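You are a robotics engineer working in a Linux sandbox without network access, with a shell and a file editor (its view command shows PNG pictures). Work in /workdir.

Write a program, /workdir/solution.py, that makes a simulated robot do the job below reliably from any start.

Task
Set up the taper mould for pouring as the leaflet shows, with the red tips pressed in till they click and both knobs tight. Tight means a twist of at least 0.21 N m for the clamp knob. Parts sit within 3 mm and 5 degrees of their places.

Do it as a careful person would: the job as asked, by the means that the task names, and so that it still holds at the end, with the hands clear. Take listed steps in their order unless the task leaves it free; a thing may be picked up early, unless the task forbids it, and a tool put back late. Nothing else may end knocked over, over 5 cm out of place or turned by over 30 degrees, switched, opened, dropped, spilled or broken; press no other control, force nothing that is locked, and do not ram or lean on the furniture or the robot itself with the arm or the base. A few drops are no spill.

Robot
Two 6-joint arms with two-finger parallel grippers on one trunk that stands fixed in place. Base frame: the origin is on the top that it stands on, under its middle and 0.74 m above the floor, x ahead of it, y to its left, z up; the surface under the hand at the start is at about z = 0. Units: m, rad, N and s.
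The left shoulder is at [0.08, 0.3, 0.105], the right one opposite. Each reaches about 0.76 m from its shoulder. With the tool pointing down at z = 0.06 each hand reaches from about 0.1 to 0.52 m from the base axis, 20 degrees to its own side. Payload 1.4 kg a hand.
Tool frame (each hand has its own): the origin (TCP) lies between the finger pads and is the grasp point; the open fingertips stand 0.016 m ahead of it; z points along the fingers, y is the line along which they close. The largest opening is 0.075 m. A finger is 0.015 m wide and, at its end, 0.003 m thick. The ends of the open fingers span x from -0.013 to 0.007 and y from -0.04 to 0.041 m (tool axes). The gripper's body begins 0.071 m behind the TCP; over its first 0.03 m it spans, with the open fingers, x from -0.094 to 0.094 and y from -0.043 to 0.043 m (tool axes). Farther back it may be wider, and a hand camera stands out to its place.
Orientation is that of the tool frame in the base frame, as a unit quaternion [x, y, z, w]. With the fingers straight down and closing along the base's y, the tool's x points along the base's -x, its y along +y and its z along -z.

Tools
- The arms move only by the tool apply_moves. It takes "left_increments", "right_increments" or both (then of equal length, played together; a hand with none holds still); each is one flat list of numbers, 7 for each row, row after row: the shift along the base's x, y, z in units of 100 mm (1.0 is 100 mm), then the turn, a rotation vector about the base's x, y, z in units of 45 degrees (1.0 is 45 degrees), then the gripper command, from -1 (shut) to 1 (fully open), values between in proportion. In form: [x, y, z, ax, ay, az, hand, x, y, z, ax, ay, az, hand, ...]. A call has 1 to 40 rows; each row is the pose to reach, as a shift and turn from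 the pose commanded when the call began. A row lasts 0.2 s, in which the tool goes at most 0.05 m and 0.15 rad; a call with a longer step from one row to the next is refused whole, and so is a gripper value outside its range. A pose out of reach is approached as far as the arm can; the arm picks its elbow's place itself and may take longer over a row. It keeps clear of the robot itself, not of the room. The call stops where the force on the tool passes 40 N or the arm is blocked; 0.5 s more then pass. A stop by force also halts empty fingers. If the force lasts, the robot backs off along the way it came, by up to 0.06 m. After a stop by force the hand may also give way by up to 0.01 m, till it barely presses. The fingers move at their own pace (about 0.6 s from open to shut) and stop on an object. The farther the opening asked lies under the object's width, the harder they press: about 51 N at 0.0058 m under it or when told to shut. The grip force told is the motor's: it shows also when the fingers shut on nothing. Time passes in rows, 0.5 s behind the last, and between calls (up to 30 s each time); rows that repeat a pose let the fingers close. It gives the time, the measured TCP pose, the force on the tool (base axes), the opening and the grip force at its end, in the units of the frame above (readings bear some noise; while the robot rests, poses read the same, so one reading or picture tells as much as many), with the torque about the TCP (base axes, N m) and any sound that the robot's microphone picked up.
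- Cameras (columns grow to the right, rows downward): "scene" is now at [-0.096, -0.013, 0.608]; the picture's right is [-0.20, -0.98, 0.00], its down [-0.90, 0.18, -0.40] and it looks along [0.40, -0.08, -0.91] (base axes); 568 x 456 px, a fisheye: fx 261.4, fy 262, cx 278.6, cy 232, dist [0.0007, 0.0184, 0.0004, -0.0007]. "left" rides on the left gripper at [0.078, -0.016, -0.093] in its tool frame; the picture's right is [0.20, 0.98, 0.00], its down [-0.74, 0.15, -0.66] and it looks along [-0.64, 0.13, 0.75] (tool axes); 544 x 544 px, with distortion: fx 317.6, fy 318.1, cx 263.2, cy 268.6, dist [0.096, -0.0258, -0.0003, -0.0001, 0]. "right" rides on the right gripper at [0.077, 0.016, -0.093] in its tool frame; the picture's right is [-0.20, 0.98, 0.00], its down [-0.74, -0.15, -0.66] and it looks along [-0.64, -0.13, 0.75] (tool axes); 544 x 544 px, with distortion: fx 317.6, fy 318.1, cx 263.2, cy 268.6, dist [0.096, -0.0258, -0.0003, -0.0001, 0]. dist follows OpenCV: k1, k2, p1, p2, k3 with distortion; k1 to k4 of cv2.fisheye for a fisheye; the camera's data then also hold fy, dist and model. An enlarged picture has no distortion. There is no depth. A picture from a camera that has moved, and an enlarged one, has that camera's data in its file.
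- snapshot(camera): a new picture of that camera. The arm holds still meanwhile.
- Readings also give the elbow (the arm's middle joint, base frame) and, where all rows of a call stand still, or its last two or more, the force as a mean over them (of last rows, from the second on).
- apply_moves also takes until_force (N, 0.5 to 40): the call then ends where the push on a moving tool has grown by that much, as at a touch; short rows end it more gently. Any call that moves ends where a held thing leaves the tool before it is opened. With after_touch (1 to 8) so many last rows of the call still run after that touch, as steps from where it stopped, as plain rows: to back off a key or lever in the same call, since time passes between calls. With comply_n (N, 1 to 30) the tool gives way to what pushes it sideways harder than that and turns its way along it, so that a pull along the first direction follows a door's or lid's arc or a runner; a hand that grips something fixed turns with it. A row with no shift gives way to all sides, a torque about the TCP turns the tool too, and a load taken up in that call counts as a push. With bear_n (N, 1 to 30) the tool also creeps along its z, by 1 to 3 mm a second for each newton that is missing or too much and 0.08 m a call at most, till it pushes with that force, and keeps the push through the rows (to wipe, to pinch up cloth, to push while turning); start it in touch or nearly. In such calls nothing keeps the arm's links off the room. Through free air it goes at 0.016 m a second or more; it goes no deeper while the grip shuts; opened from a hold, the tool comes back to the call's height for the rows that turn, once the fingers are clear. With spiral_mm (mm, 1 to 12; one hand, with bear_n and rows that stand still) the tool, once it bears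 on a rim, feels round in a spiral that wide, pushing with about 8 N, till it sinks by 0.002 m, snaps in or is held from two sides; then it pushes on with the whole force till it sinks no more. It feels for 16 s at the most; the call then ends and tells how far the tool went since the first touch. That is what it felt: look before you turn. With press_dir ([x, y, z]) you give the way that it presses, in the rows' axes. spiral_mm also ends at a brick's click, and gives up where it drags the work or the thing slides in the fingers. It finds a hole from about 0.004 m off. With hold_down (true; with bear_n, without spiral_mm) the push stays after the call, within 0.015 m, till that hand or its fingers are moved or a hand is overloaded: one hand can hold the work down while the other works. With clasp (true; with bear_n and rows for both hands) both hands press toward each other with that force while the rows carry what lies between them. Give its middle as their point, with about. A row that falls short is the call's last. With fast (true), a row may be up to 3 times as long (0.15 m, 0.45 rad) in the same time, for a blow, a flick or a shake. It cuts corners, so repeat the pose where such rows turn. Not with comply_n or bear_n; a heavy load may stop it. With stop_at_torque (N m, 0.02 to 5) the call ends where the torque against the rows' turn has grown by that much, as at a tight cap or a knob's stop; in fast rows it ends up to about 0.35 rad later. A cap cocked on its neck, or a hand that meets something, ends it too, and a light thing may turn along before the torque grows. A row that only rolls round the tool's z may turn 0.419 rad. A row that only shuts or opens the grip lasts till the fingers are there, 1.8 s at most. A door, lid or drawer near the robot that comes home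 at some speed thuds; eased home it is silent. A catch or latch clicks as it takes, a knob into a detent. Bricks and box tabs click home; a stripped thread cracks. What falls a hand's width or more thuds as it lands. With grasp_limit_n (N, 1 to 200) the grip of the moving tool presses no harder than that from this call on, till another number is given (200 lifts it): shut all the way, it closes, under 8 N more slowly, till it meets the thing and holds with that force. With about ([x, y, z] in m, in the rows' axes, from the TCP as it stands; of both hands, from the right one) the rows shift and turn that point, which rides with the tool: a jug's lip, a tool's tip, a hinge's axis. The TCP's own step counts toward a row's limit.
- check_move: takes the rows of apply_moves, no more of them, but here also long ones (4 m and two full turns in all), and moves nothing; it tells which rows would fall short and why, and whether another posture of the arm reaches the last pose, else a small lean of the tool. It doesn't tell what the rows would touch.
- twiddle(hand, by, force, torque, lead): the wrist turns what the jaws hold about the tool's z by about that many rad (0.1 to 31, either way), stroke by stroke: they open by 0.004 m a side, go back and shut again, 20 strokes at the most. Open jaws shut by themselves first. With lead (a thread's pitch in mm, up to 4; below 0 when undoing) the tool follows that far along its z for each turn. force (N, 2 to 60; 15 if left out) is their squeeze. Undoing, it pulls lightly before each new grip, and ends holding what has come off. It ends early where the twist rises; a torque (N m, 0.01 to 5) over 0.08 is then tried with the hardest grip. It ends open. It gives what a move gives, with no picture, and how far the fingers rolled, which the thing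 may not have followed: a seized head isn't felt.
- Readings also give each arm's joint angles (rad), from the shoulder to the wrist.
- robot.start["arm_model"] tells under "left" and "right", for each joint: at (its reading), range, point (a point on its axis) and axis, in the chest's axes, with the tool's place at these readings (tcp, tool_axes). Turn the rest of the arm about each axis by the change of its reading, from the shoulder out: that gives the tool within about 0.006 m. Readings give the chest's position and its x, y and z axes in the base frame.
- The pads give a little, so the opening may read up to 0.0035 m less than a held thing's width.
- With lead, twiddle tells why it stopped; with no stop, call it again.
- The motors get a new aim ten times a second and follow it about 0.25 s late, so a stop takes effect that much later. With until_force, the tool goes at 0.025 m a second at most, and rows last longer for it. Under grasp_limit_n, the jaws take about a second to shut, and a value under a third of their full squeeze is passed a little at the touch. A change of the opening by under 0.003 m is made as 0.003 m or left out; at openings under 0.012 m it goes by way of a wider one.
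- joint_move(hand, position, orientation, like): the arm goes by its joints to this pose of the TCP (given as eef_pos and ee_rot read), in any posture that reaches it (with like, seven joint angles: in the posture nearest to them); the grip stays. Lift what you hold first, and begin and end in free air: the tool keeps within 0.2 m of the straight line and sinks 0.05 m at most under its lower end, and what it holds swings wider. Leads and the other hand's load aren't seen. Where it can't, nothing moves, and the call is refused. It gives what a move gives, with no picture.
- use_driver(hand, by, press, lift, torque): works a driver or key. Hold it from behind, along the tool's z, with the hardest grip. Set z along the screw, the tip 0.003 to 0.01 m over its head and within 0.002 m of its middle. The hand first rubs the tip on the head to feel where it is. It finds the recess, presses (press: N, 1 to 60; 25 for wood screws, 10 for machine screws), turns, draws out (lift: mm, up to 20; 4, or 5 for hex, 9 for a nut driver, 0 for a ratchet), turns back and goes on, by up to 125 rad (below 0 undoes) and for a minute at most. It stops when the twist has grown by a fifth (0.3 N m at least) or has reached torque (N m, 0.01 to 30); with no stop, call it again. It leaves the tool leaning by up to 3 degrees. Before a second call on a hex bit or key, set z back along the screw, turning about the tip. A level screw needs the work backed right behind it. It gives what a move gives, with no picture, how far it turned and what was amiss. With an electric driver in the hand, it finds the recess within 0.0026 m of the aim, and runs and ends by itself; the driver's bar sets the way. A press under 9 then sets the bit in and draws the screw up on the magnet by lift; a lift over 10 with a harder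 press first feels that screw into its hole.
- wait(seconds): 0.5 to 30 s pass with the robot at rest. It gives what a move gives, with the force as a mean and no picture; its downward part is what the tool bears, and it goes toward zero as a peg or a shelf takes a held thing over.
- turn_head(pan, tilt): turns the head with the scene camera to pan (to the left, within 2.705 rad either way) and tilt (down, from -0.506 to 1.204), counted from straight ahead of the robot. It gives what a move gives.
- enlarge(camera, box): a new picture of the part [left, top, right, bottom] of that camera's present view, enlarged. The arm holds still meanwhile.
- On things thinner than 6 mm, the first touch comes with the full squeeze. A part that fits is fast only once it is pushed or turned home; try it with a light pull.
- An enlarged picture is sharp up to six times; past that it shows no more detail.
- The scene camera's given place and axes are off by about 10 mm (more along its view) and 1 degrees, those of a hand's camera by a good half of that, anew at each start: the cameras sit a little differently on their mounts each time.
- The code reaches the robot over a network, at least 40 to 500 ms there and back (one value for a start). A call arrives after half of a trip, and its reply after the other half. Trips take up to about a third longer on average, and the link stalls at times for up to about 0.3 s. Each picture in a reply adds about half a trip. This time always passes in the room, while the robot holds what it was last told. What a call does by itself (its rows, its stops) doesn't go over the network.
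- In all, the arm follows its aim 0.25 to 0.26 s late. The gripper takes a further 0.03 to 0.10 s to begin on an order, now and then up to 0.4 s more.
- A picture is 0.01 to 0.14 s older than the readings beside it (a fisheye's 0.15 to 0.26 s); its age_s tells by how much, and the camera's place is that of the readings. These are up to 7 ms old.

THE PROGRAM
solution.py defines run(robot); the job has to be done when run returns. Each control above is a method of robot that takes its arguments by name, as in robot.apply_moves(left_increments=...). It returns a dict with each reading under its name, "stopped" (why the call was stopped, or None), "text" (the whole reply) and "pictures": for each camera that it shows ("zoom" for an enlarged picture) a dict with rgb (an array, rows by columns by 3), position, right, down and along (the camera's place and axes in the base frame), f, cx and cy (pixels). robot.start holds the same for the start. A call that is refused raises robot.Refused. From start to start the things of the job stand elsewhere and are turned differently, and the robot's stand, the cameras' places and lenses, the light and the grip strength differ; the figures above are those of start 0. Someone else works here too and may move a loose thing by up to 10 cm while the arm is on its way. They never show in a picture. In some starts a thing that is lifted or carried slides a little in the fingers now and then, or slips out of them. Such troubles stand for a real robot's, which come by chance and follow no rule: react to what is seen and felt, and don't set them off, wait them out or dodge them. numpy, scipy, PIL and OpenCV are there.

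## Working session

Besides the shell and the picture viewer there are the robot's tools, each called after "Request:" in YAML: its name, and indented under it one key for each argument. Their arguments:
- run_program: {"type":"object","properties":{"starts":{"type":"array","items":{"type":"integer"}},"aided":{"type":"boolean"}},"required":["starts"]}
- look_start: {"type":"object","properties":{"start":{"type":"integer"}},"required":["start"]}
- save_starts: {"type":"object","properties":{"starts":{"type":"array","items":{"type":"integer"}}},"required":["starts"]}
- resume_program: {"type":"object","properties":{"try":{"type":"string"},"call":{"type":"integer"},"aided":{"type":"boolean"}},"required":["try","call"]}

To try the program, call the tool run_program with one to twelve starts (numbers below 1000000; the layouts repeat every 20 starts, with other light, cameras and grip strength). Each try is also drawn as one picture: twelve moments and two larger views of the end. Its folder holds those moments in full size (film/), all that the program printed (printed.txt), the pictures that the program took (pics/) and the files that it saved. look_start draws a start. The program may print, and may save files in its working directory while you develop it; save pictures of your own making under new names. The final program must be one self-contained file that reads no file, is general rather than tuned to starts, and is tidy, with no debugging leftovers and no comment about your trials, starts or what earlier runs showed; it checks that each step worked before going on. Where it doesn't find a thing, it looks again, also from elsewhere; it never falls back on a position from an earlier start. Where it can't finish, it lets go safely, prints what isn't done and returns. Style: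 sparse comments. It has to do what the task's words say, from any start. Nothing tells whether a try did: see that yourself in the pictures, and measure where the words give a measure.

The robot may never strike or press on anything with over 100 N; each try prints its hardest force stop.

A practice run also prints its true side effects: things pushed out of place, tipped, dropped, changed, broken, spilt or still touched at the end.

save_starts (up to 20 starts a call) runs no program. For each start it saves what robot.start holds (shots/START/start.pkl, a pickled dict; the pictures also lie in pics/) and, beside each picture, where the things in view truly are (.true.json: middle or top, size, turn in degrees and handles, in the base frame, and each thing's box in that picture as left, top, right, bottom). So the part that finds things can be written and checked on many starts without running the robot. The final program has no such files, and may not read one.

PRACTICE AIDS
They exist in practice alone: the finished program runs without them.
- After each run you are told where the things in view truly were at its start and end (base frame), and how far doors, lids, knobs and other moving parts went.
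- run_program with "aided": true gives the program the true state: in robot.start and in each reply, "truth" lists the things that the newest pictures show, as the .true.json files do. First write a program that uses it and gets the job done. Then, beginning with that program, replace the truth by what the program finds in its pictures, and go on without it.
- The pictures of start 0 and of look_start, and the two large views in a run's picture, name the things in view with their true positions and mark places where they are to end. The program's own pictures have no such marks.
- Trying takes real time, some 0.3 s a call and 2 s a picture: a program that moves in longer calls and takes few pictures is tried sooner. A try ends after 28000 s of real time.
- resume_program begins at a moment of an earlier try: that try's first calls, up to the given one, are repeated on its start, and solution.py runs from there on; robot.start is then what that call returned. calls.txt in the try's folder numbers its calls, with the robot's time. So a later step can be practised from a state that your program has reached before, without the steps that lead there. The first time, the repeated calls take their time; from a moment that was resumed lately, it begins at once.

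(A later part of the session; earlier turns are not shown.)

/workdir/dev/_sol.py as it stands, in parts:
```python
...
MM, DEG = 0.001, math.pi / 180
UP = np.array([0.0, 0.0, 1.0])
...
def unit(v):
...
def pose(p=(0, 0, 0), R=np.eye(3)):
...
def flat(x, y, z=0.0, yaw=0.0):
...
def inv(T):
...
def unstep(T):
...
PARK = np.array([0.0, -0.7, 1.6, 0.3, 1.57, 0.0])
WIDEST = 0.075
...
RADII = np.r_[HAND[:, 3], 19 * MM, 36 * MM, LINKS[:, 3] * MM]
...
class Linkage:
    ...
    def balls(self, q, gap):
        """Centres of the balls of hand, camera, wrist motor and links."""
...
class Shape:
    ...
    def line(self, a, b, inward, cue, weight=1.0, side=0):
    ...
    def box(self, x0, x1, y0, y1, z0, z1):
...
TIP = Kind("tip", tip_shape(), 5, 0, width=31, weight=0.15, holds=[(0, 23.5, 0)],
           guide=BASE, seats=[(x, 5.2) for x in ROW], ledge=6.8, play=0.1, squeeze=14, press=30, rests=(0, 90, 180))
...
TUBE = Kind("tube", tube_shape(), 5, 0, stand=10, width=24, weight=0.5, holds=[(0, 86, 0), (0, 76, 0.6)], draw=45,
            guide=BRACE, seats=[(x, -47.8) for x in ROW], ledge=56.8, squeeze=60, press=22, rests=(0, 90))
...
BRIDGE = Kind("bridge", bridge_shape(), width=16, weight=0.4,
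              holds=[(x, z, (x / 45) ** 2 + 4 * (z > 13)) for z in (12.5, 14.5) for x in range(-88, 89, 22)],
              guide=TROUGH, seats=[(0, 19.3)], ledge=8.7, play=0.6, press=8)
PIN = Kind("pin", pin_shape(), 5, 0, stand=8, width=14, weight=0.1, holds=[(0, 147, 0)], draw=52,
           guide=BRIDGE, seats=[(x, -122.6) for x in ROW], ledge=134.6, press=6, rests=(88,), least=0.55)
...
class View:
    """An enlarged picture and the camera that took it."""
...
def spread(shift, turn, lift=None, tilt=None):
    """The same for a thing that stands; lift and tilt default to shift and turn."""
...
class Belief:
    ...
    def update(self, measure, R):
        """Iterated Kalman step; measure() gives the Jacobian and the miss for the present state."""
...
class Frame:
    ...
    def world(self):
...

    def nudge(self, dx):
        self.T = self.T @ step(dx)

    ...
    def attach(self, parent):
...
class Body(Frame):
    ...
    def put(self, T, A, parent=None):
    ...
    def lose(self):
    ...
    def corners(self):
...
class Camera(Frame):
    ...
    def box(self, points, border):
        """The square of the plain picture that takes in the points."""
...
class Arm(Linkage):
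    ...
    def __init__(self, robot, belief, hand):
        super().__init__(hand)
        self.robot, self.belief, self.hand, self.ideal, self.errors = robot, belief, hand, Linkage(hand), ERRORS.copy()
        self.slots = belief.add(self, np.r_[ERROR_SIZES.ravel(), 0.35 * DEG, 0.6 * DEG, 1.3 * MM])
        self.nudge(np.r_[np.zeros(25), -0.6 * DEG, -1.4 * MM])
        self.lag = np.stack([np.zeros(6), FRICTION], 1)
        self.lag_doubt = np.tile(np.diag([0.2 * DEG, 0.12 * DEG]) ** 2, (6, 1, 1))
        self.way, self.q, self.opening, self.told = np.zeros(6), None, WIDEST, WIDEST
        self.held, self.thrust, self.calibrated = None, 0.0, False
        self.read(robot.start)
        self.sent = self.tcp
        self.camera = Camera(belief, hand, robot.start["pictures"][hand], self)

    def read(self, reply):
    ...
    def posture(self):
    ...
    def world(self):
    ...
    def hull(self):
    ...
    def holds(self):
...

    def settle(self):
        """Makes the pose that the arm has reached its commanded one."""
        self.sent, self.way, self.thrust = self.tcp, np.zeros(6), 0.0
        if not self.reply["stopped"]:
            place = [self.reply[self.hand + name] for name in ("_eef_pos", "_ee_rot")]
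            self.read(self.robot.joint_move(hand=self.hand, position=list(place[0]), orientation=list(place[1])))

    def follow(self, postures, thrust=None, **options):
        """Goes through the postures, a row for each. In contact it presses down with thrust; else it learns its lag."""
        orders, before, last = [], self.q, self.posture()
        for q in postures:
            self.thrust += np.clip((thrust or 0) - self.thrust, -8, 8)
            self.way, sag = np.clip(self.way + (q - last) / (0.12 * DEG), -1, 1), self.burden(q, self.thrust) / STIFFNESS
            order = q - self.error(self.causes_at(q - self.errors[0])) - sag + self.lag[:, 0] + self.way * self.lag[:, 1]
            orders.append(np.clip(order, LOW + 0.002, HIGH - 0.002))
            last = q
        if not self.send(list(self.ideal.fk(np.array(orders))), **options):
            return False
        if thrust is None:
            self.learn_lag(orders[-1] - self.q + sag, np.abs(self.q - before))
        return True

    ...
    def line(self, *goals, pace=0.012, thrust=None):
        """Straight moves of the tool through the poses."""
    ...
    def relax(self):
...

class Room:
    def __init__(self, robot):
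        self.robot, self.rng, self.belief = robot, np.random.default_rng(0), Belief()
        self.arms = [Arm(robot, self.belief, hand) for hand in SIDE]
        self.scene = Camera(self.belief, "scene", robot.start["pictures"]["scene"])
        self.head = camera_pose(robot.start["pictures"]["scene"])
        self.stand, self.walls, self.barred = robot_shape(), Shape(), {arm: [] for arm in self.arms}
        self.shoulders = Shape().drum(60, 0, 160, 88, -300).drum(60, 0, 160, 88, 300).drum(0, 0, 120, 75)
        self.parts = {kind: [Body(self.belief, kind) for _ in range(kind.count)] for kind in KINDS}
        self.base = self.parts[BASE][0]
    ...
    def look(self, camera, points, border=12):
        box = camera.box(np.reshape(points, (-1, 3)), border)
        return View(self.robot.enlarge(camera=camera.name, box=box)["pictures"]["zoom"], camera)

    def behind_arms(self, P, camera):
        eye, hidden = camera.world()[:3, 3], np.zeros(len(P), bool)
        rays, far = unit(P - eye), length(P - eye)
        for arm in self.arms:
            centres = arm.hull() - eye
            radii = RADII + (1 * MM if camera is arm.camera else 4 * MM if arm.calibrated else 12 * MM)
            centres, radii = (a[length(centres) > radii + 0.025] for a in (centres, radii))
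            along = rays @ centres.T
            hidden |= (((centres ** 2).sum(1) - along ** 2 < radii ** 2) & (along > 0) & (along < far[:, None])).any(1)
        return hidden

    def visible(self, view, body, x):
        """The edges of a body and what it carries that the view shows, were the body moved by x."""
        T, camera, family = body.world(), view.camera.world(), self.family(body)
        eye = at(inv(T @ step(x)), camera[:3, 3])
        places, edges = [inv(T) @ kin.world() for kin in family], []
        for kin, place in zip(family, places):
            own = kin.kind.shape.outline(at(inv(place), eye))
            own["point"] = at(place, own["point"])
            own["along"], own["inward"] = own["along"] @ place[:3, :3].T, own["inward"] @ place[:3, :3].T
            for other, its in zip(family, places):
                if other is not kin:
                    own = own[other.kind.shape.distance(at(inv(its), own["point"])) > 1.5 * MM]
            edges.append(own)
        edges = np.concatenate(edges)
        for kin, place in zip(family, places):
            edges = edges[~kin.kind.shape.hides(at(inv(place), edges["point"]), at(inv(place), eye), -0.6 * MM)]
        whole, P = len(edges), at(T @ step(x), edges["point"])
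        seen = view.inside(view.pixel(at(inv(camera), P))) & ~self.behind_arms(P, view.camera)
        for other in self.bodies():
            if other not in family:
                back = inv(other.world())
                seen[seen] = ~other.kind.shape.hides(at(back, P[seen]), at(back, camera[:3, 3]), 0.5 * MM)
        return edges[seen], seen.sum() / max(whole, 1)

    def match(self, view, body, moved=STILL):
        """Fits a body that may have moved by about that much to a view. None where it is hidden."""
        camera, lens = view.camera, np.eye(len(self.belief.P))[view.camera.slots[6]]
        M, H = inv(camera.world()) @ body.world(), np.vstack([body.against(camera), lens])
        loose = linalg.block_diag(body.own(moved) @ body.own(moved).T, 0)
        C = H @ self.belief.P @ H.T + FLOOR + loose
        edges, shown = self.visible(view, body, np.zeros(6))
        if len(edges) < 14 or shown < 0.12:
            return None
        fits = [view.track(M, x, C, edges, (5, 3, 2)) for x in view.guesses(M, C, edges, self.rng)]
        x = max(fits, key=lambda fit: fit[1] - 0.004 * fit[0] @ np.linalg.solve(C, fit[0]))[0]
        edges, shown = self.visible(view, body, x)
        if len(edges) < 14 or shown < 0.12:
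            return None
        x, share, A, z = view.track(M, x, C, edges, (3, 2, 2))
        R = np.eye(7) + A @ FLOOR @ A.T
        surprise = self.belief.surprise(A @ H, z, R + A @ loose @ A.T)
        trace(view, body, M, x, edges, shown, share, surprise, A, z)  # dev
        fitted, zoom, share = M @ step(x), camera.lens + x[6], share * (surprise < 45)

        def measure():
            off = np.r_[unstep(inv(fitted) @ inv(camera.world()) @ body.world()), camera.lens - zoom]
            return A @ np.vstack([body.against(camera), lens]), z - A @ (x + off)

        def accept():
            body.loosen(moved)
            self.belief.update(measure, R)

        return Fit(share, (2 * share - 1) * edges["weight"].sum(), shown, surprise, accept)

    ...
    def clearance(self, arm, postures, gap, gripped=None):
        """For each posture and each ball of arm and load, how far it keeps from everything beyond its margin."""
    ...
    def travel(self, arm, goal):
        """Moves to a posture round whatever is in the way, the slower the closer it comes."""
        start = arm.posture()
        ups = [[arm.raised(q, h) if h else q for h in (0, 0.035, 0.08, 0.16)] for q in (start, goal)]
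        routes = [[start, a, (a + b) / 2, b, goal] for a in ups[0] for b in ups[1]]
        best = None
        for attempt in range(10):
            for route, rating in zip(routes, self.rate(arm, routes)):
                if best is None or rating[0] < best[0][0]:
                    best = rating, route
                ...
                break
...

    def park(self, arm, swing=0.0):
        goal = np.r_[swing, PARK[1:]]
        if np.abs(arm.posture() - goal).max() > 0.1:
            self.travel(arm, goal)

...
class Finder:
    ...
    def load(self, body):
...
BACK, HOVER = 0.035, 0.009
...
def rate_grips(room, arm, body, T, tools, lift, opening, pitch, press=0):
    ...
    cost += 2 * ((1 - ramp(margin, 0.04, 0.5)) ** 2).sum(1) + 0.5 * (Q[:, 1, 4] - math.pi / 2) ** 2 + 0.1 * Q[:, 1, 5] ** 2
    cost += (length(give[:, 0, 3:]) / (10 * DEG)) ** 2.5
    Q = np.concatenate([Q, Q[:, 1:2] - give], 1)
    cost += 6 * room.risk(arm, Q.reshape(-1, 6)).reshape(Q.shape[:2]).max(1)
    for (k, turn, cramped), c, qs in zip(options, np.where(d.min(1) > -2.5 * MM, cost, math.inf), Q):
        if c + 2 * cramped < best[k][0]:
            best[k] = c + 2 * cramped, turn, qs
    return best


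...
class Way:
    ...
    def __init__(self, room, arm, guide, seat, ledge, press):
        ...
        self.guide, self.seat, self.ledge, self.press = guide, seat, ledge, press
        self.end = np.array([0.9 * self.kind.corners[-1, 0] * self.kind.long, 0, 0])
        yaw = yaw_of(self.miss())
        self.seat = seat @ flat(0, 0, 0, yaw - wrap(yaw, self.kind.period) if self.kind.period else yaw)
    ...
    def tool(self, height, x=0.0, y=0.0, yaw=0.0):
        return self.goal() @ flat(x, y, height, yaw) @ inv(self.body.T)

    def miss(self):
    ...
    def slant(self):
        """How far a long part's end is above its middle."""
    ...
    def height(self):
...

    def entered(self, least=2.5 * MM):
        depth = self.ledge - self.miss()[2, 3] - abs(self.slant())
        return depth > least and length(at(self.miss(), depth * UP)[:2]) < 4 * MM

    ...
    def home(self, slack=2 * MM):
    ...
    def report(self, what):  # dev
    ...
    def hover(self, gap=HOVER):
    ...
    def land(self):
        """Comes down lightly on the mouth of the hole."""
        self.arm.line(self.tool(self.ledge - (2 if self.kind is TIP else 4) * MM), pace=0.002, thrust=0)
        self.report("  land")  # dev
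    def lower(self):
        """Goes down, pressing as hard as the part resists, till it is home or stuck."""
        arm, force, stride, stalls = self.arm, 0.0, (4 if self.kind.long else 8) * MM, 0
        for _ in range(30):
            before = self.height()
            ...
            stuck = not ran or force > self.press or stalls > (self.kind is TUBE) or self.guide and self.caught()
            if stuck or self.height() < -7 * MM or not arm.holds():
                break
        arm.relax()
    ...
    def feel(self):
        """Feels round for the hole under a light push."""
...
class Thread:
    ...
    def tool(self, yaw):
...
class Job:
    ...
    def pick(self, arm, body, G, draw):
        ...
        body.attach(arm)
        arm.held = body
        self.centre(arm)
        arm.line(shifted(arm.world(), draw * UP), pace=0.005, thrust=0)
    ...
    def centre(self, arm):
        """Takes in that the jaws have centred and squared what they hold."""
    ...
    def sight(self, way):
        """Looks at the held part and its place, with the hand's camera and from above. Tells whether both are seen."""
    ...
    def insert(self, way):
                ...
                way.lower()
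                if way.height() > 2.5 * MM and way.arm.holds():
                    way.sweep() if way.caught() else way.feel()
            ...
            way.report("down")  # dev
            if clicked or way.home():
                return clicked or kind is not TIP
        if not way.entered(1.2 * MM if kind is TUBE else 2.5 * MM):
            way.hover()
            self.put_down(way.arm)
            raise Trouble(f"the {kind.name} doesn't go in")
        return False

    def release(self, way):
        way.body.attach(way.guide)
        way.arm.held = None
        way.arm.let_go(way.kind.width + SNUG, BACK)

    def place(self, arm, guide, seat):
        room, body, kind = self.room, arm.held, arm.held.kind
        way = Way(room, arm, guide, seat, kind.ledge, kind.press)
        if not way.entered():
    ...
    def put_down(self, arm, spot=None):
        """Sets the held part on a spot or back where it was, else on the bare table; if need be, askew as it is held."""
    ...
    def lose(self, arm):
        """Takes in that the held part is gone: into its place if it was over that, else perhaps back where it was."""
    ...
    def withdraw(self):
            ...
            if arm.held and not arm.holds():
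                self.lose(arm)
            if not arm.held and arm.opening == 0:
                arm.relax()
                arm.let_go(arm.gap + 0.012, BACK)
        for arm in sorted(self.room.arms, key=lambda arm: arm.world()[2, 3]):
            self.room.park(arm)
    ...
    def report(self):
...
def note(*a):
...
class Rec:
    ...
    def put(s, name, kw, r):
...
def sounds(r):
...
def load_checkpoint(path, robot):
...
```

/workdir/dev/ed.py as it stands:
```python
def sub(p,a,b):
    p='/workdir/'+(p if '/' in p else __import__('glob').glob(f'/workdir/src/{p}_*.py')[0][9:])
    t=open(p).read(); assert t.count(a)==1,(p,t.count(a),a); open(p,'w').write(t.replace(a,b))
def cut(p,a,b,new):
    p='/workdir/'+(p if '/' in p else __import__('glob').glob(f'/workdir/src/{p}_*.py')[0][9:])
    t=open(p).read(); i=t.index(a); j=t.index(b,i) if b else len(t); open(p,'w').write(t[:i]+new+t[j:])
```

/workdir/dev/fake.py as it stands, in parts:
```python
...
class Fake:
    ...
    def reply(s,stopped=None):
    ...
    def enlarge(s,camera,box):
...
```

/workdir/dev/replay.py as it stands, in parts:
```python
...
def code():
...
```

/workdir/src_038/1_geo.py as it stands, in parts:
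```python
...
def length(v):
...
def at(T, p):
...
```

```bash
cd /workdir/dev && cat > t_jm.py <<'E'
from replay import *
S=code(); globals().update({k:v for k,v in S.__dict__.items() if not k.startswith('__')})
def tcp(r,h): return pose(r[h+"_eef_pos"], Rotation.from_quat(r[h+"_ee_rot"]).as_matrix())
for run in sys.argv[1:]:
    f=open(f'/workdir/runs/{run}/log.pkl','rb'); prev=None
    while True:
        try: e=pickle.load(f)
        except EOFError: break
        r,kw=e['r'],e['kw']
        if e['name']=='joint_move':
            h=kw['hand']; T=pose(kw['position'],Rotation.from_quat(kw['orientation']).as_matrix())
            d=unstep(inv(T)@tcp(r,h))
            print(run,e['n'],h,'dt %.1f'%(r['time']-prev['time']),'after-goal',(tcp(r,h)[:3,3]-T[:3,3])/MM,d[3:]/DEG,'F0',prev[h+'_ft_force'],'F',r[h+'_ft_force'],r['stopped'],sounds(r))
        if 'left_eef_pos' in r: prev=r
E
python3 t_jm.py 032_start30 032_start32 032_start38 033_start40 033_start46 033_start49 038_start91 | cut -c1-330; grep -n "joint_move\|Refused\|refus" ../runs/038_start80/printed.txt ../runs/038_start80/notes.txt | head -5 | cut -c1-400
```

```text
032_start30 517 left dt 0.9 after-goal [  9.6  -0.7 -24.6] [0.78 5.44 0.85] F0 [0.3, -1.6, -3.2] F [0.0, -1.5, -3.0] None ['stops so far: 1']
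032_start32 96 left dt 0.8 after-goal [0.9 0.4 0.1] [ 0.12  0.09 -0.13] F0 [0.6, 1.7, 2.6] F [0.4, -0.1, -0.5] None 
032_start32 99 left dt 0.8 after-goal [0.9 0.1 0.2] [ 0.14  0.21 -0.02] F0 [0.6, 0.7, 2.8] F [0.8, -0.6, 0.3] None 
032_start32 235 left dt 0.9 after-goal [0.4 0.2 0.1] [0.   0.   0.11] F0 [1.6, -0.3, 1.9] F [0.3, -0.2, 0.3] None 
032_start32 238 left dt 0.8 after-goal [0.2 0.3 0.2] [ 0.14  0.08 -0.12] F0 [-0.1, -0.2, 0.7] F [-0.5, -0.2, -0.2] None 
032_start32 268 left dt 0.8 after-goal [-0.2  0.5  0. ] [ 0.11 -0.03 -0.  ] F0 [-0.2, 0.7, 0.9] F [1.1, 0.9, -0.7] None 
032_start32 271 left dt 0.9 after-goal [-0.1  0.5 -0.2] [-0.   -0.01 -0.22] F0 [-0.7, 0.3, 0.4] F [0.1, 0.6, -0.6] None 
032_start32 313 left dt 0.7 after-goal [0.3 0.2 0. ] [0. 0. 0.] F0 [-0.5, 0.5, 1.5] F [-0.8, 0.9, 0.6] None 
032_start32 316 left dt 0.8 after-goal [0.4 0.1 0.1] [0.14 0.09 0.11] F0 [0.3, 1.6, 0.8] F [0.4, 0.0, 0.5] None 
032_start38 256 left dt 0.8 after-goal [-0.5 -0.2  0. ] [ 0.16  0.02 -0.07] F0 [-0.9, -1.8, 2.2] F [-1.2, -0.8, 0.7] None 
032_start38 259 left dt 0.7 after-goal [-0.7 -0.4 -0.2] [-0.09  0.07  0.  ] F0 [-1.0, -0.8, 1.9] F [-0.2, -0.3, 0.7] None 
033_start40 838 left dt 1.3 after-goal [ 2.8  1.8 -0.5] [-0.65  0.24 -0.09] F0 [5.4, 2.1, 1.3] F [0.1, -0.8, -0.1] None 
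033_start46 167 right dt 0.8 after-goal [ 0.5 -0.2  0.5] [0. 0. 0.] F0 [0.3, -3.6, -1.5] F [0.4, -0.5, 0.4] None 
033_start46 305 right dt 0.8 after-goal [ 0.4 -0.1  0.3] [-0.1  -0.11 -0.06] F0 [-0.4, -1.6, 0.0] F [0.0, 0.4, -0.3] None 
033_start46 384 right dt 0.8 after-goal [ 0.4 -0.1  0.3] [0. 0. 0.] F0 [-0.5, -1.2, -0.4] F [-0.3, -0.5, -0.1] None 
033_start46 463 right dt 0.7 after-goal [ 0.4 -0.2  0.4] [ 0.09 -0.06 -0.03] F0 [1.2, -2.9, 0.4] F [0.0, 0.4, -0.3] None 
033_start49 797 right dt 1.0 after-goal [0.  0.2 0. ] [-0.16 -0.    0.03] F0 [0.0, -2.4, -0.2] F [-1.0, 0.4, 0.0] None 
038_start91 1426 left dt 1.2 after-goal [ 2.3 -0.2 -1.2] [-0.58  0.22  1.2 ] F0 [0.0, -0.2, -1.5] F [-0.2, 1.0, -0.5] None 
```

```bash
cd /workdir && grep -h STOPPED runs/038_*/notes.txt | sed 's/^\[[0-9]* [0-9]*s\]//' | cut -c1-200 | sed 's/[0-9.]\+/N/g' | sort | uniq -c | sort -rn | head -20
```

```text
     58  STOPPED left ['stopped in row N (left hand): the torque grew by the amount asked; the commanded pose is now the measured one']
     32  STOPPED right ['stopped in row N (right hand): the torque grew by the amount asked; the commanded pose is now the measured one']
      5  !!!! STOPPED too many troubles
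      3  STOPPED left ['the left forearm leant on something, up to N N', 'hardest press of base, trunk or arm so far: N N', 'stops so far: N', 'stopped in row N (left hand): the arm was blocked (forearm on 
      2  STOPPED left ['the left forearm leant on something, up to N N', 'hardest press of base, trunk or arm so far: N N', 'stops so far: N', 'stopped in row N (left hand): the arm was blocked (forearm on
      1  STOPPED right 
      1  STOPPED left ['heard: thud', 'stopped in row N (left hand): the held thing left the tool; the commanded pose is now the measured one']
      1  STOPPED left 
```

```bash
cd /workdir/dev && python3 - <<'E'
from ed import *
sub('4','''        self.held, self.thrust, self.calibrated = None, 0.0, False
        self.read(robot.start)
        self.sent = self.tcp
        self.camera = Camera(belief, hand, robot.start["pictures"][hand], self)
''','''        self.held, self.thrust, self.calibrated, self.adrift = None, 0.0, False, True
        self.read(robot.start)
        self.sent = self.tcp
        self.camera = Camera(belief, hand, robot.start["pictures"][hand], self)
        self.eye, self.drift = self.camera.T[:3, 3].copy(), np.zeros(3)
''')
sub('4','''    def nudge(self, dx):
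        """The joints' errors''','''    def keep_up(self, picture):
        """Reads the joints anew where a picture of its camera shows that the arm has crept."""
        if length(picture["position"] - at(self.tcp, self.eye) - self.drift) > 1.2 * MM:
            before = self.tcp  # dev
            self.read(self.robot.wait(seconds=0.5))
            note("  crept", self.hand, (self.tcp - before)[:3, 3] / MM)  # dev
            self.drift = picture["position"] - at(self.tcp, self.eye)

    def nudge(self, dx):
        """The joints' errors''')
cut('4','''    def settle(self):''','''    def follow(''','''    def settle(self):
        """Takes the pose that the arm has reached for its commanded one."""
        self.sent, self.way, self.thrust, self.adrift = self.tcp, np.zeros(6), 0.0, True
        if not self.reply["stopped"]:
            self.anchor()

    def anchor(self):
        """Rows count from the commanded pose, which is only roughly known after a stop; this sets it outright."""
        if self.adrift:
            place = dict(position=self.sent[:3, 3].tolist(), orientation=Rotation.from_matrix(self.sent[:3, :3]).as_quat().tolist())
            with contextlib.suppress(self.robot.Refused):
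                self.read(self.robot.joint_move(hand=self.hand, like=list(self.reply[self.hand + "_joint angles"]), **place))
                self.adrift = bool(self.reply["stopped"])
                self.sent = self.tcp if self.adrift else self.sent
            note("  anchored", self.hand, not self.adrift, (self.tcp - self.sent)[:3, 3] / MM, sounds(self.reply))  # dev

''')
sub('4','''        if thrust is None:
            self.learn_lag''','''        if thrust is None and not self.adrift:
            self.learn_lag''')
sub('5','''        start = arm.posture()
        ups =''','''        arm.anchor()
        start = arm.posture()
        ups =''')
sub('5','''        box = camera.box(np.reshape(points, (-1, 3)), border)
        return View(self.robot.enlarge(camera=camera.name, box=box)["pictures"]["zoom"], camera)
''','''        picture = self.robot.enlarge(camera=camera.name, box=camera.box(np.reshape(points, (-1, 3)), border))["pictures"]["zoom"]
        if camera.parent:
            camera.parent.keep_up(picture)
        return View(picture, camera)
''')
E
cat ../src/1_geo.py | sed -n 1,218p
```

```text
"""Sets up the taper mould: tips, brace, tubes, trough, knobs, bridge and pins, in the leaflet's order.

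Edge models of the parts are fitted to the pictures. One Kalman filter holds the poses of the parts
together with the errors of the arms and cameras, so every look also calibrates the robot.
"""
import collections
import itertools
import math

import cv2
import numpy as np
from scipy import linalg, ndimage
from scipy.spatial.transform import Rotation

# ---------------------------------------------------------------- geometry

MM, DEG = 0.001, math.pi / 180
UP = np.array([0.0, 0.0, 1.0])


def length(v):
    return np.linalg.norm(v, axis=-1)


def unit(v):
    return np.asarray(v, float) / np.maximum(length(v), 1e-12)[..., None]


def wrap(a, period=2 * math.pi):
    return (a + period / 2) % period - period / 2


def ramp(x, low, high):
    return np.clip((x - low) / (high - low), 0, 1)


def rot(v):
    return cv2.Rodrigues(np.asarray(v, float))[0]


def rotvec(R):
    return Rotation.from_matrix(R).as_rotvec()


def spin(axis, a):
    """Turns by the angles a about a coordinate axis."""
    R, i, j = np.zeros(np.shape(a) + (3, 3)), (axis + 1) % 3, (axis + 2) % 3
    R[..., axis, axis] = 1
    R[..., i, i] = R[..., j, j] = np.cos(a)
    R[..., j, i] = np.sin(a)
    R[..., i, j] = -R[..., j, i]
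    return R


def pose(p=(0, 0, 0), R=np.eye(3)):
    T = np.zeros(np.shape(p)[:-1] + (4, 4))
    T[..., :3, :3], T[..., :3, 3], T[..., 3, 3] = R, p, 1
    return T


def flat(x, y, z=0.0, yaw=0.0):
    return pose((x, y, z), spin(2, yaw))


def inv(T):
    return pose(-T[:3, :3].T @ T[:3, 3], T[:3, :3].T)


def at(T, p):
    return np.asarray(p, float) @ T[:3, :3].T + T[:3, 3]


def step(x):
    return pose(x[:3], rot(x[3:6]))


def unstep(T):
    return np.r_[T[:3, 3], rotvec(T[:3, :3])]


def adjoint(T):
    R = T[:3, :3]
    return np.block([[R, np.cross(T[:3, 3], R.T).T], [0 * R, R]])


def shifted(T, d):
    return pose(T[:3, 3] + d, T[:3, :3])


def turned(T, v, about):
    R = rot(v)
    return pose(about + R @ (T[:3, 3] - about), R @ T[:3, :3])


def backed(T, d):
    return shifted(T, -d * T[:3, 2])


def apart(A, B):
    """Distance and angle between two poses."""
    return length(A[:3, 3] - B[:3, 3]), length(rotvec(A[:3, :3] @ B[:3, :3].T))


def yaw_of(T):
    return math.atan2(T[1, 0], T[0, 0])


def tilt_of(T):
    return math.acos(np.clip(T[2, 2], -1, 1))


def aim(p, heading, lean):
    """Tool pose at p with level jaws; the fingers lean from straight down toward heading."""
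    return pose(p, spin(2, heading) @ spin(1, math.pi - lean))


# ---------------------------------------------------------------- kinematics

SIDE = {"left": -1.0, "right": 1.0}
UPPER, FORE, CRANK, WRIST = 0.264, 0.25225, 0.2402, 0.074
TOOL = np.array([0.044, 0.0, 0.1663])
LOW = np.array([-2.583, -1.535, 0.035, -1.535, 0.035, -2.059])
HIGH = np.array([3.019, 2.059, 3.054, 1.535, 3.106, 2.059])
PARK = np.array([0.0, -0.7, 1.6, 0.3, 1.57, 0.0])
WIDEST = 0.075
PAD = np.array([-1, 0, 6]) * MM


def hand_balls():
    """Balls that fill the hand: x, y, z, radius, margin wanted (mm), and the side of a finger's ball."""
    balls = [(x, y, -70, 24, 5, 0) for x in (-78, -44, -12) for y in (-22, 22)]
    balls += [(-44, 0, z, 32, 6, 0) for z in (-110, -145, -175)] + [(x, 0, -109, 9, 5, 0) for x in (5, 30, 55)]
    for z in (14.5, 10, 4, -3, -11, -20, -30, -42, -58):
        r = np.interp(z, (-58, -40, -20, 0, 16), (11, 12.5, 9, 4, 1.5))
        back, front = np.interp(z, (-46, -32, -17, 0, 14), (-88, -60, -33, -20, -8)), 8 - 0.08 * z
        balls += [(x, side * r, z, r, 0.5 + 0.06 * (16 - z), side)
                  for x in np.linspace(back + r, front - r, 3 if z > -25 else 4) for side in (-1, 1)]
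    return np.array(balls) * [MM, MM, MM, MM, MM, 1]


HAND = hand_balls()
# Balls that fill the links: the link, how far along it and across it (mm), and the radius.
LINKS = np.array([(1, 40, 0, 44), (1, 90, 0, 34), (1, 135, 0, 32), (1, 180, 0, 33), (1, 225, 0, 40), (2, 0, 0, 50),
                  (2, 20, 35, 50), (2, 65, 45, 50), (2, 115, 34, 36), (2, 160, 22, 33), (2, 205, 11, 35),
                  (3, 0, 0, 44), (3, 40, 0, 40)])
RADII = np.r_[HAND[:, 3], 19 * MM, 36 * MM, LINKS[:, 3] * MM]
FINGERS = np.flatnonzero(HAND[:, 5])
MARGINS = np.r_[HAND[:, 4], 5 * MM, 6 * MM, np.full(len(LINKS), 10 * MM)]


class Linkage:
    """The geometry of an arm. Most methods take one posture or many."""

    def __init__(self, hand):
        self.side, self.upper, self.low, self.high = SIDE[hand], UPPER, LOW, HIGH
        self.mount = pose((0.06, -0.3 * self.side, 0.105))

    def chain(self, q):
        """The tool's pose, a point on each joint's axis, and that axis."""
        s, q = self.side, np.moveaxis(q, -1, 0)
        swing, pitch = self.mount[:3, :3] @ spin(2, s * q[0]), q[1] + q[2] + q[3]
        out, across, up = swing[..., 0], swing[..., 1], swing[..., 2]
        points = [self.mount[:3, 3] + d * out for d in (0, 0.02)]
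        for link, a in ((self.upper, q[1]), (FORE, q[1] + q[2] - CRANK), (WRIST, pitch)):
            points.append(points[-1] + link * (np.sin(a)[..., None] * out + np.cos(a)[..., None] * up))
        wrist = swing @ spin(1, pitch)
        R = wrist @ spin(0, s * (q[4] - math.pi / 2)) @ spin(2, s * q[5])
        axes = [s * up, across, across, across, s * wrist[..., 0], s * R[..., 2]]
        return pose(points[4] + R @ TOOL, R), np.stack(points + points[-1:], -2), np.stack(axes, -2)

    def fk(self, q):
        return self.chain(q)[0]

    def ik(self, T, margin=0.0):
        """The posture for a tool pose, or None where it is out of reach."""
        s, back = self.side, self.mount[:3, :3].T
        w = back @ (T[:3, 3] - T[:3, :3] @ TOOL - self.mount[:3, 3])
        swing = math.atan2(w[1], w[0])
        M = spin(2, -swing) @ back @ T[:3, :3]
        pitch = math.atan2(M[0, 2], M[2, 2]) % (2 * math.pi)
        u = math.hypot(w[0], w[1]) - 0.02 - WRIST * math.sin(pitch)
        v = w[2] - WRIST * math.cos(pitch)
        c = (u * u + v * v - self.upper ** 2 - FORE ** 2) / (2 * self.upper * FORE)
        if abs(c) > 1 or abs(M[1, 2]) > 1:
            return None
        bend = math.acos(c)
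        rise = math.atan2(u, v) - math.atan2(FORE * math.sin(bend), self.upper + FORE * c)
        q = np.array([s * swing, rise, bend + CRANK, wrap(pitch - rise - bend - CRANK),
                      math.pi / 2 - s * math.asin(M[1, 2]), s * math.atan2(M[1, 0], M[1, 1])])
        return q if (q > self.low + margin).all() and (q < self.high - margin).all() and bend > 5 * margin else None

    def raised(self, q, height):
        """The posture with the tool that much higher, leaning outward as far as its reach demands."""
        T, _, axes = self.chain(q)
        T = shifted(T, height * UP)
        higher = (self.ik(turned(T, -lean * axes[1], T[:3, 3]), 0.04) for lean in np.arange(0, 1.5, 0.05))
        return next((posture for posture in higher if posture is not None), q)

    def leverage(self, q, point=PAD):
        """The joint torques from a newton that pushes up on a point of the tool."""
        T, points, axes = self.chain(q)
        return np.cross(axes, (T @ np.r_[point, 1])[..., None, :3] - points)[..., 2]

    def own_weight(self, q):
        T, points, axes = self.chain(q)
        centres = np.array([points[1:3].mean(0), points[2:4].mean(0), points[4], at(T, (-0.04, 0, -0.09))])
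        borne = np.array([[14, 10, 8, 7]] * 2 + [[0, 10, 8, 7], [0, 0, 8, 7]] + [[0, 0, 0, 7]] * 2)
        return -(np.cross(axes[:, None], centres - points[:, None])[..., 2] * borne).sum(1)

    def balls(self, q, gap):
        """Centres of the balls of hand, camera, wrist motor and links."""
        T, points, axes = self.chain(q)
        local = np.vstack([HAND[:, :3] + HAND[:, 5:] * [0, gap / 2, 0], (0.085, 0.016 * self.side, -0.103)])
        motor = points[..., 4:5, :] - 0.05 * self.side * axes[..., 4:5, :]
        along = unit(np.diff(points, axis=-2))[..., LINKS[:, 0], :]
        across = np.cross(along, axes[..., 1:2, :])
        links = points[..., LINKS[:, 0], :] + MM * (LINKS[:, 1:2] * along + LINKS[:, 2:3] * across)
        return np.concatenate([local @ np.swapaxes(T[..., :3, :3], -1, -2) + T[..., None, :3, 3], motor, links], -2)
```

```bash
cd /workdir && grep -n "walls\|STOPPED\|TROUBLE" runs/038_start80/notes.txt | cut -c1-330 | tail -22; grep -h "walls" runs/038_*/notes.txt | cut -c1-80
```

```text
848:[829 1359s] STOPPED right ['stopped in row 4 (right hand): the torque grew by the amount asked; the commanded pose is now the measured one']
854:[837 1370s] STOPPED right ['stopped in row 4 (right hand): the torque grew by the amount asked; the commanded pose is now the measured one']
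860:[845 1381s] STOPPED right ['stopped in row 4 (right hand): the torque grew by the amount asked; the commanded pose is now the measured one']
868:[855 1394s] STOPPED right ['stopped in row 4 (right hand): the torque grew by the amount asked; the commanded pose is now the measured one']
875:[864 1406s] STOPPED right ['stopped in row 4 (right hand): the torque grew by the amount asked; the commanded pose is now the measured one']
885:[875 1419s] STOPPED right ['stopped in row 4 (right hand): the torque grew by the amount asked; the commanded pose is now the measured one']
926:[915 1478s] STOPPED left ['stopped in row 3 (left hand): the torque grew by the amount asked; the commanded pose is now the measured one']
1336:[1222 1961s] STOPPED right 
1337:[1222 1961s] !!!! TROUBLE it found no way there; nothing moved
1383:[1252 2015s] !!!! TROUBLE the pin or its place is not seen
1408:[1285 2077s] !!!! TROUBLE the pin block is not where it was
1430:[1305 2097s] STOPPED left ['the left forearm leant on something, up to 34 N', 'hardest press of base, trunk or arm so far: 31 N', 'stops so far: 1', 'stopped in row 11 (left hand): the arm was blocked (forearm on something outside); the commanded pose is now the measured one']
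1431:[1305 2097s] !!!! TROUBLE the arm was stopped
1452:[1325 2114s] STOPPED left ['the left forearm leant on something, up to 14 N', 'hardest press of base, trunk or arm so far: 31 N', 'stops so far: 2', 'stopped in row 9 (left hand): the arm was blocked (forearm on something outside); the commanded pose is now the measured one']
1453:[1325 2114s] !!!! TROUBLE the arm was stopped
1474:[1345 2131s] STOPPED left ['the left forearm leant on something, up to 43 N', 'hardest press of base, trunk or arm so far: 43 N', 'stops so far: 3', 'stopped in row 10 (left hand): the arm was blocked (forearm on something outside); the commanded pose is now the measured one']
1475:[1345 2131s] !!!! TROUBLE the arm was stopped
1496:[1365 2147s] STOPPED left ['the left forearm leant on something, up to 45 N', 'hardest press of base, trunk or arm so far: 45 N', 'stops so far: 4', 'stopped in row 9 (left hand): the arm was blocked (forearm on something outside); the commanded pose is now the measured one']
1497:[1365 2147s] !!!! TROUBLE the arm was stopped
1518:[1385 2164s] STOPPED left ['the left forearm leant on something, up to 44 N', 'hardest press of base, trunk or arm so far: 45 N', 'stops so far: 5', 'stopped in row 9 (left hand): the arm was blocked (forearm on something outside); the commanded pose is now the measured one']
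1519:[1385 2164s] !!!! TROUBLE the arm was stopped
1523:[1389 2166s] !!!! STOPPED too many troubles
[12 10s] walls 702.0000000000007 411.00000000000125 -782.9999999999999
[30 10s] walls 708.0000000000007 414.00000000000114 -806.9999999999999
[69 113s] walls 705.0000000000007 417.000000000001 -806.9999999999999
[12 10s] walls 738.0000000000008 651.0000000000015 -557.9999999999997
[31 10s] walls 756.0000000000008 642.0000000000014 -587.9999999999998
[72 119s] walls 753.0000000000008 666.0000000000014 -557.9999999999997
[12 10s] walls 774.0000000000008 678.0000000000014 -572.9999999999998
[33 10s] walls 741.0000000000008 684.0000000000014 -539.9999999999997
[73 116s] walls 762.0000000000008 663.0000000000015 -566.9999999999997
[12 10s] walls 753.0000000000008 675.0000000000015 -554.9999999999997
[31 10s] walls 750.0000000000008 687.0000000000015 -536.9999999999997
[105 194s] walls 759.0000000000008 663.0000000000015 -560.9999999999997
[12 11s] walls 704.7570000000276 579.0000000000014 -653.9999999999998
[30 11s] walls 711.0000000000007 576.0000000000013 -647.9999999999998
[69 136s] walls 708.0000000000007 558.0000000000013 -668.9999999999998
[12 10s] walls 744.0000000000008 546.0000000000013 -677.9999999999998
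[30 10s] walls 765.0000000000008 531.0000000000014 -707.9999999999999
[105 150s] walls 747.0000000000008 567.0000000000014 -656.9999999999998
[12 10s] walls 747.0000000000008 666.0000000000014 -572.9999999999998
[30 10s] walls 747.0000000000008 665.0970000000248 -557.9999999999997
[91 123s] walls 756.0000000000008 660.0000000000014 -560.9999999999997
[12 10s] walls 762.0000000000008 633.0000000000013 -584.9999999999998
[31 10s] walls 768.0000000000008 639.0000000000015 -590.9999999999998
[73 95s] walls 747.0000000000008 657.0000000000013 -566.9999999999997
[12 10s] walls 759.0000000000008 672.0000000000014 -566.9999999999997
[32 10s] walls 753.0000000000008 654.0000000000014 -572.5169999999997
[96 116s] walls 741.0000000000008 666.0000000000014 -554.9999999999997
[12 10s] walls 762.0000000000008 642.0000000000014 -569.9999999999998
[30 10s] walls 762.0000000000008 648.0000000000014 -575.9999999999998
[96 128s] walls 741.0000000000008 663.0000000000015 -557.9999999999997
[12 10s] walls 669.0000000000007 726.0000000000014 -500.99999999999966
[30 10s] walls 651.0000000000007 741.0000000000014 -482.99999999999966
[82 119s] walls 648.0000000000007 756.0000000000015 -473.99999999999966
[12 11s] walls 759.0000000000008 870.0000000000015 -353.99999999999955
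[31 11s] walls 759.0000000000008 885.0000000000015 -332.9999999999995
[95 142s] walls 753.0000000000008 867.0000000000016 -350.99999999999955
```

```bash
cd /workdir && sed -n 1408,1431p runs/038_start80/notes.txt | grep -v "see#" | cut -c1-160; cd dev; python3 - <<'E'
from replay import *
S=code(); globals().update({k:v for k,v in S.__dict__.items() if not k.startswith('__')})
f=open('/workdir/runs/038_start80/log.pkl','rb')
cp=sorted(glob.glob('/workdir/runs/038_start80/cp*.pkl'))[-1]; job=load_checkpoint(cp,None); room=job.room; arm=room.arms[0]
print(arm.errors[0]/DEG)
while True:
    try: e=pickle.load(f)
    except EOFError: break
    r=e['r']
    if 1285<=e['n']<=1346 and e['name']=='apply_moves' and 'left_increments' in e['kw']:
        q=np.array(r['left_joint angles'])[[0,1,3,4,5,6]]; B=arm.balls(q+arm.errors[0],.05)
        print(e['n'],q,r['left_elbow'],'max y',((B[:,1]+RADII).max()/MM).round(),B[(B[:,1]+RADII).argmax()],'clear',room.clearance(arm,(q+arm.errors[0])[None],.05).min().round(3),r['stopped'] and 'STOP')
E
```

```text
[1285 2077s] !!!! TROUBLE the pin block is not where it was
[1285 2077s] travel right tries 0 cost 12 rows 12 hit 0.0
[1304 2082s] travel left tries 3 cost 41 rows 16 hit 0.0
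[1305 2097s] STOPPED left ['the left forearm leant on something, up to 34 N', 'hardest press of base, trunk or arm so far: 31 N', 'stops so far: 1', 'stopped in
[1305 2097s] !!!! TROUBLE the arm was stopped
[-2.09 -0.05  0.35  0.77 -2.78 -0.18]
1305 [ 0.5  -0.55  1.41  0.45  1.56  0.03] [-0.0439, 0.3561, 0.3301] max y 408.0 [-0.06  0.36  0.36] clear -0.001 STOP
1306 [ 0.01 -0.7   1.59  0.27  1.59  0.01] [-0.0911, 0.301, 0.3069] max y 350.0 [0.26 0.34 0.54] clear 0.062 None
1325 [ 0.42 -0.65  1.55  0.27  1.52  0.05] [-0.0682, 0.3569, 0.3153] max y 406.0 [-0.09  0.36  0.34] clear 0.001 STOP
1326 [ 0.01 -0.7   1.6   0.28  1.61  0.01] [-0.0909, 0.3009, 0.3061] max y 351.0 [0.26 0.34 0.54] clear 0.062 None
1345 [ 0.42 -0.64  1.45  0.36  1.58 -0.04] [-0.066, 0.356, 0.317] max y 406.0 [-0.09  0.36  0.35] clear 0.001 STOP
1346 [ 0.01 -0.7   1.59  0.27  1.6   0.02] [-0.0911, 0.3021, 0.3059] max y 350.0 [0.23 0.34 0.6 ] clear 0.062 None
```

View /workdir/start0/pics/000_scene.png

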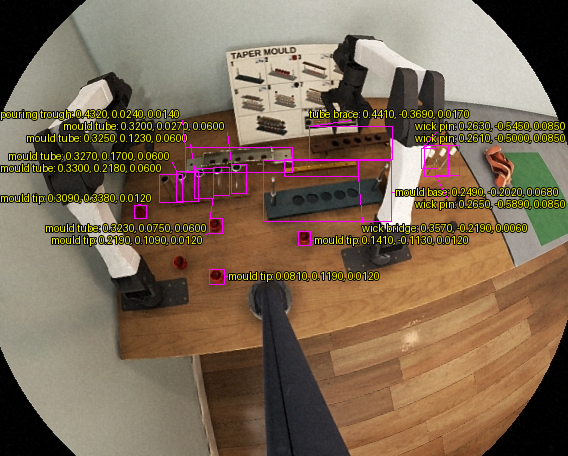

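```bash
cd /workdir/dev && python3 - <<'E'
from ed import *
sub('1','import collections\n','import collections\nimport contextlib\n')
sub('5','''        goal = np.r_[swing, PARK[1:]]
        if np.abs''','''        """Folds the arm back, swung aside by that much where there is room."""
        goals = np.array([np.r_[share * swing, PARK[1:]] for share in (1, 0.6, 0.3, 0)])
        goal = goals[np.r_[self.clearance(arm, goals[:-1], WIDEST).min(1) > 0.02, True].argmax() if swing else 0]
        if np.abs''')
cut('5','''    def behind_arms(''','''    def visible(''','''    def behind_arms(self, P, camera):
        hidden = np.zeros(len(P), bool)
        for arm in self.arms:
            doubt = 1 * MM if camera is arm.camera else 4 * MM if arm.calibrated else 12 * MM
            hidden |= behind(P, camera.world()[:3, 3], arm.hull(), RADII + doubt)
        return hidden

''')
sub('5','doubt = 1 * MM if','margin = 1 * MM if'); sub('5','RADII + doubt','RADII + margin')
sub('5','''class Room:
''','''def behind(P, eye, centres, radii):
    """Which points have one of the balls between them and the eye."""
    centres, radii = (a[length(centres - eye) > radii + 0.025] for a in (centres - eye, radii))
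    along = unit(P - eye) @ centres.T
    return (((centres ** 2).sum(1) - along ** 2 < radii ** 2) & (along > 0) & (along < length(P - eye)[:, None])).any(1)


class Room:
''')
sub('5','''    centres, radii = (a[length(centres - eye) > radii + 0.025] for a in (centres - eye, radii))
''','''    far = length(centres - eye) > radii + 0.025
    centres, radii = centres[far] - eye, radii[far]
''')
# a held pin that the scene camera hardly sees
sub('5','''        edges, shown = self.visible(view, body, np.zeros(6))
        if len(edges) < 14 or shown < 0.12:
            return None''','''        enough = 0.45 if body.kind is PIN and isinstance(body.parent, Arm) and camera is self.scene else 0.12
        edges, shown = self.visible(view, body, np.zeros(6))
        if len(edges) < 14 or shown < enough:
            return None''')
sub('5','''        edges, shown = self.visible(view, body, x)
        if len(edges) < 14 or shown < 0.12:''','''        edges, shown = self.visible(view, body, x)
        if len(edges) < 14 or shown < enough:''')
sub('7','''    cost += (length(give[:, 0, 3:]) / (10 * DEG)) ** 2.5
''','''    cost += (length(give[:, 0, 3:]) / (10 * DEG)) ** 2.5
    if body.kind is PIN and lift > PIN.ledge:  # only the head's camera can see its foot
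        shaft, eye = at(T, np.linspace(lift, lift + 0.12, 9)[:, None] * UP), room.scene.world()[:3, 3]
        cost += [6 * behind(shaft, eye, balls, RADII + 6 * MM).mean() for balls in arm.balls(Q[:, 0], PIN.width)]
''')
sub('7','''        self.end = np.array([0.9 * self.kind.corners[-1, 0] * self.kind.long, 0, 0])
''','''        self.end, self.trim = np.array([0.9 * self.kind.corners[-1, 0] * self.kind.long, 0, 0]), np.zeros(2)
        self.inside = 28 * MM if guide and guide.kind is BRIDGE else 2.5 * MM  # a pin beside the bridge sinks, too
        arm.errand = self
''')
sub('7','flat(x, y, height, yaw) @ inv(self.body.T)','flat(*(self.trim + [x, y]), height, yaw) @ inv(self.body.T)')
sub('7','''    def entered(self, least=2.5 * MM):
        depth = self.ledge - self.miss()[2, 3] - abs(self.slant())
        return depth > least and''','''    def entered(self, slack=0.0):
        depth = self.ledge - self.miss()[2, 3] - abs(self.slant())
        return depth > self.inside - slack and''')
sub('7','''        """Comes down lightly on the mouth of the hole."""
''','''        """Comes down lightly on the mouth of the hole; a pin makes trial runs first and aims off by what it missed."""
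        for _ in range(3 * (self.kind is PIN)):
            self.arm.line(self.tool(self.ledge + 4 * MM), pace=0.002, thrust=0)
            self.report("  align")  # dev
            if length(self.miss()[:2, 3]) < 1.2 * MM:
                break
            self.trim = np.clip(self.trim - 0.8 * self.miss()[:2, 3], -8 * MM, 8 * MM)
            self.arm.line(self.tool(self.ledge + HOVER + 3 * MM), pace=0.003, thrust=0)
''')
sub('7','''        arm, force, stride, stalls = self.arm, 0.0, (4 if self.kind.long else 8) * MM, 0
''','''        arm, force, stride, stalls = self.arm, 0.0, (4 if self.kind.long or self.kind is PIN else 8) * MM, 0
''')
sub('7','''            if stuck or self.height() < -7 * MM or not arm.holds():
''','''            if stuck or self.kind is PIN and gained < 1.5 * MM or self.height() < -7 * MM or not arm.holds():
''')
sub('7','''                if way.height() > 2.5 * MM and way.arm.holds():''','''                if kind is not PIN and way.height() > 2.5 * MM and way.arm.holds():''')
sub('7','''            if clicked or way.home():
                return clicked or kind is not TIP
        if not way.entered(1.2 * MM if kind is TUBE else 2.5 * MM):
            way.hover()
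            self.put_down(way.arm)
''','''            if clicked or way.home((5 if kind is PIN else 2) * MM):
                return clicked or kind not in (TIP, PIN)
        if not way.entered(1.3 * MM * (kind is TUBE)):
            way.hover()
            if kind is not PIN:
                self.put_down(way.arm)
''')
sub('7','''        way.body.attach(way.guide)
        way.arm.held = None
''','''        way.body.attach(way.guide)
        if way.kind is PIN:  # it drops the rest of the way
            way.body.put(way.seat, spread(1, 1, 2), way.guide)
        way.arm.held = None
''')
sub('7','''        way.hover()
        way.lower()
        if holder and not way.entered():
            way.feel()
            way.lower()
            if not way.entered():
                way.hover()
                return False
        self.release(way)
''','''        way.hover()
        if holder:
            self.sight(way)
            way.land()
        way.lower()
        if holder and body.kind is not PIN and not way.entered():
            way.feel()
            way.lower()
        if holder and not way.entered():
            way.hover()
            return False
        self.release(way)
''')
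sub('7','''                self.lose(arm)
            if not arm.held and''','''                self.lose(arm)
            if arm.held and arm.errand and arm.errand.guide and arm.errand.entered():
                arm.relax()
                self.release(arm.errand)
            if not arm.held and''')
sub('7','''        arm.held = body
        self.centre(arm)''','''        arm.held, arm.errand = body, None
        self.centre(arm)''')
sub('4','''self.held, self.thrust, self.calibrated, self.adrift = None, 0.0, False, True''','''self.held, self.errand, self.thrust, self.calibrated, self.adrift = None, None, 0.0, False, True''')
E
cat inject.py; grep -n "TROUBLE\|==== \|SEATED" ../runs/038_start91/notes.txt | head -40 | cut -c1-150
```

```text
# ================================================================ practice scenarios
def scenario():
    return int(os.getcwd().rsplit('start', 1)[1]) if 'start' in os.getcwd() else OPT.get('start')


def lay_down(job, kind, tilt):
    room = job.room
    for body in sorted((b for b in room.parts[kind] if not b.seated), key=lambda b: abs(b.middle()[1])):
        spots = room.free_spots(body, tilt)
        for spot in [spots[k] for k in room.rng.permutation(len(spots))[:40]]:
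            cost, arm, G = plan(room, body, spot, 0, 0)
            if cost < 25:
                note('#### LAYING', kind.name, arm.hand, cost, spot[:2, 3], yaw_of(spot) / DEG, 'lean %.0f' % (180 - tilt_of(G) / DEG))
                job.part = body
                job.pick(arm, body, G, kind.draw)
                job.put_down(arm, spot)
                return
    note('#### no way to lay', kind.name)


_fit, _insert = Job.fit, Job.insert


def fit(job, kind):
    for name, left, tilt in OPT.get('lay', {}).get(scenario(), []):
        if name == kind.name and name not in DEV and sum(not b.seated for b in job.room.parts[kind]) <= left and not job.busy():
            DEV[name] = True
            job.finder.search([BASE, kind])
            return lay_down(job, kind, tilt * DEG)
    return _fit(job, kind)


def insert(job, way):
    angle = OPT.get('skew', {}).get(scenario(), {}).get(way.kind.name)
    if not angle or 'skew' + way.kind.name in DEV:
        return _insert(job, way)
    DEV['skew' + way.kind.name], keep = True, way.seat
    note('#### SKEW', way.kind.name, angle)
    way.seat = keep @ turned(pose(), angle * DEG * UP, way.end)
    try:
        return _insert(job, way)
    finally:
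        way.seat = keep


Job.fit, Job.insert = fit, insert
113:[69 136s] ==== PLAN tip left cost 3.3 lean 10 -0.08
143:[92 183s] SEATED tip 
144:[92 183s] ==== PLAN tip left cost 3.7 lean 10 -0.04
182:[117 226s] !!!! TROUBLE the tip is not right down
195:[130 232s] ==== PLAN tip right cost 4.9 lean 10 -0.04
282:[194 330s] SEATED tip 
283:[194 330s] ==== PLAN tip left cost 3.6 lean 10 0.0
314:[218 375s] SEATED tip 
315:[222 375s] ==== PLAN tip left cost 6.6 lean 20 0.04
345:[245 422s] SEATED tip 
346:[245 422s] ==== PLAN tip right cost 3.8 lean 10 0.08
377:[271 469s] SEATED tip 
390:[319 475s] ==== RELAY bridge right 17.786193104222974 [ 0.16 -0.12] 119.99999999999999 0.0 lean 0
409:[333 546s] ==== PLAN brace right cost 1.6 lean 30 0.0
449:[361 592s] SEATED brace 
454:[364 598s] ==== PLAN tube left cost 2.1 lean 20 0.08
500:[395 657s] SEATED tube 
501:[395 657s] ==== PLAN tube left cost 3.2 lean 20 0.04
543:[425 714s] SEATED tube 
544:[425 714s] ==== PLAN tube left cost 3.3 lean 30 0.0
587:[456 769s] SEATED tube 
588:[456 769s] ==== PLAN tube left cost 3.0 lean 30 -0.04
634:[490 830s] SEATED tube 
689:[531 866s] ==== PLAN tube left cost inf lean 54 -0.08
696:[676 866s] ==== RELAY tube left 31.18707338646685 [0.2 0.1] 150.0 89.60157764733512 lean 85
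704:[679 994s] !!!! TROUBLE the tube is not where it was
713:[698 1005s] ==== PLAN tube left cost inf lean 54 -0.08
719:[860 1005s] ==== RELAY tube left 31.189376251363488 [0.14 0.08] 59.99999999999999 89.55988866111994 lean 85
727:[863 1134s] !!!! TROUBLE the tube is not where it was
736:[882 1150s] ==== PLAN tube left cost inf lean 54 -0.08
737:[956 1150s] ==== RELAY tube left 30.837773365512398 [0.18 0.08] 59.99999999999999 89.53742318986029 lean 85
745:[959 1228s] !!!! TROUBLE the tube is not where it was
754:[978 1240s] ==== PLAN tube left cost inf lean 54 -0.08
760:[1131 1240s] ==== RELAY tube left 34.546987752490104 [ 0.14 -0.  ] 119.99999999999999 89.52088184916819 lean 85
768:[1134 1363s] !!!! TROUBLE the tube is not where it was
777:[1153 1374s] ==== PLAN tube left cost inf lean 54 -0.08
779:[1277 1374s] ==== RELAY tube left 37.20135913734836 [0.14 0.08] 59.99999999999999 89.5059273158791 lean 85
787:[1280 1480s] !!!! TROUBLE the tube is not where it was
796:[1299 1495s] ==== PLAN tube left cost inf lean 53 -0.08
797:[1424 1495s] ==== RELAY tube left 30.315547388225845 [0.2  0.07] 90.0 89.49497769838992 lean 84
```

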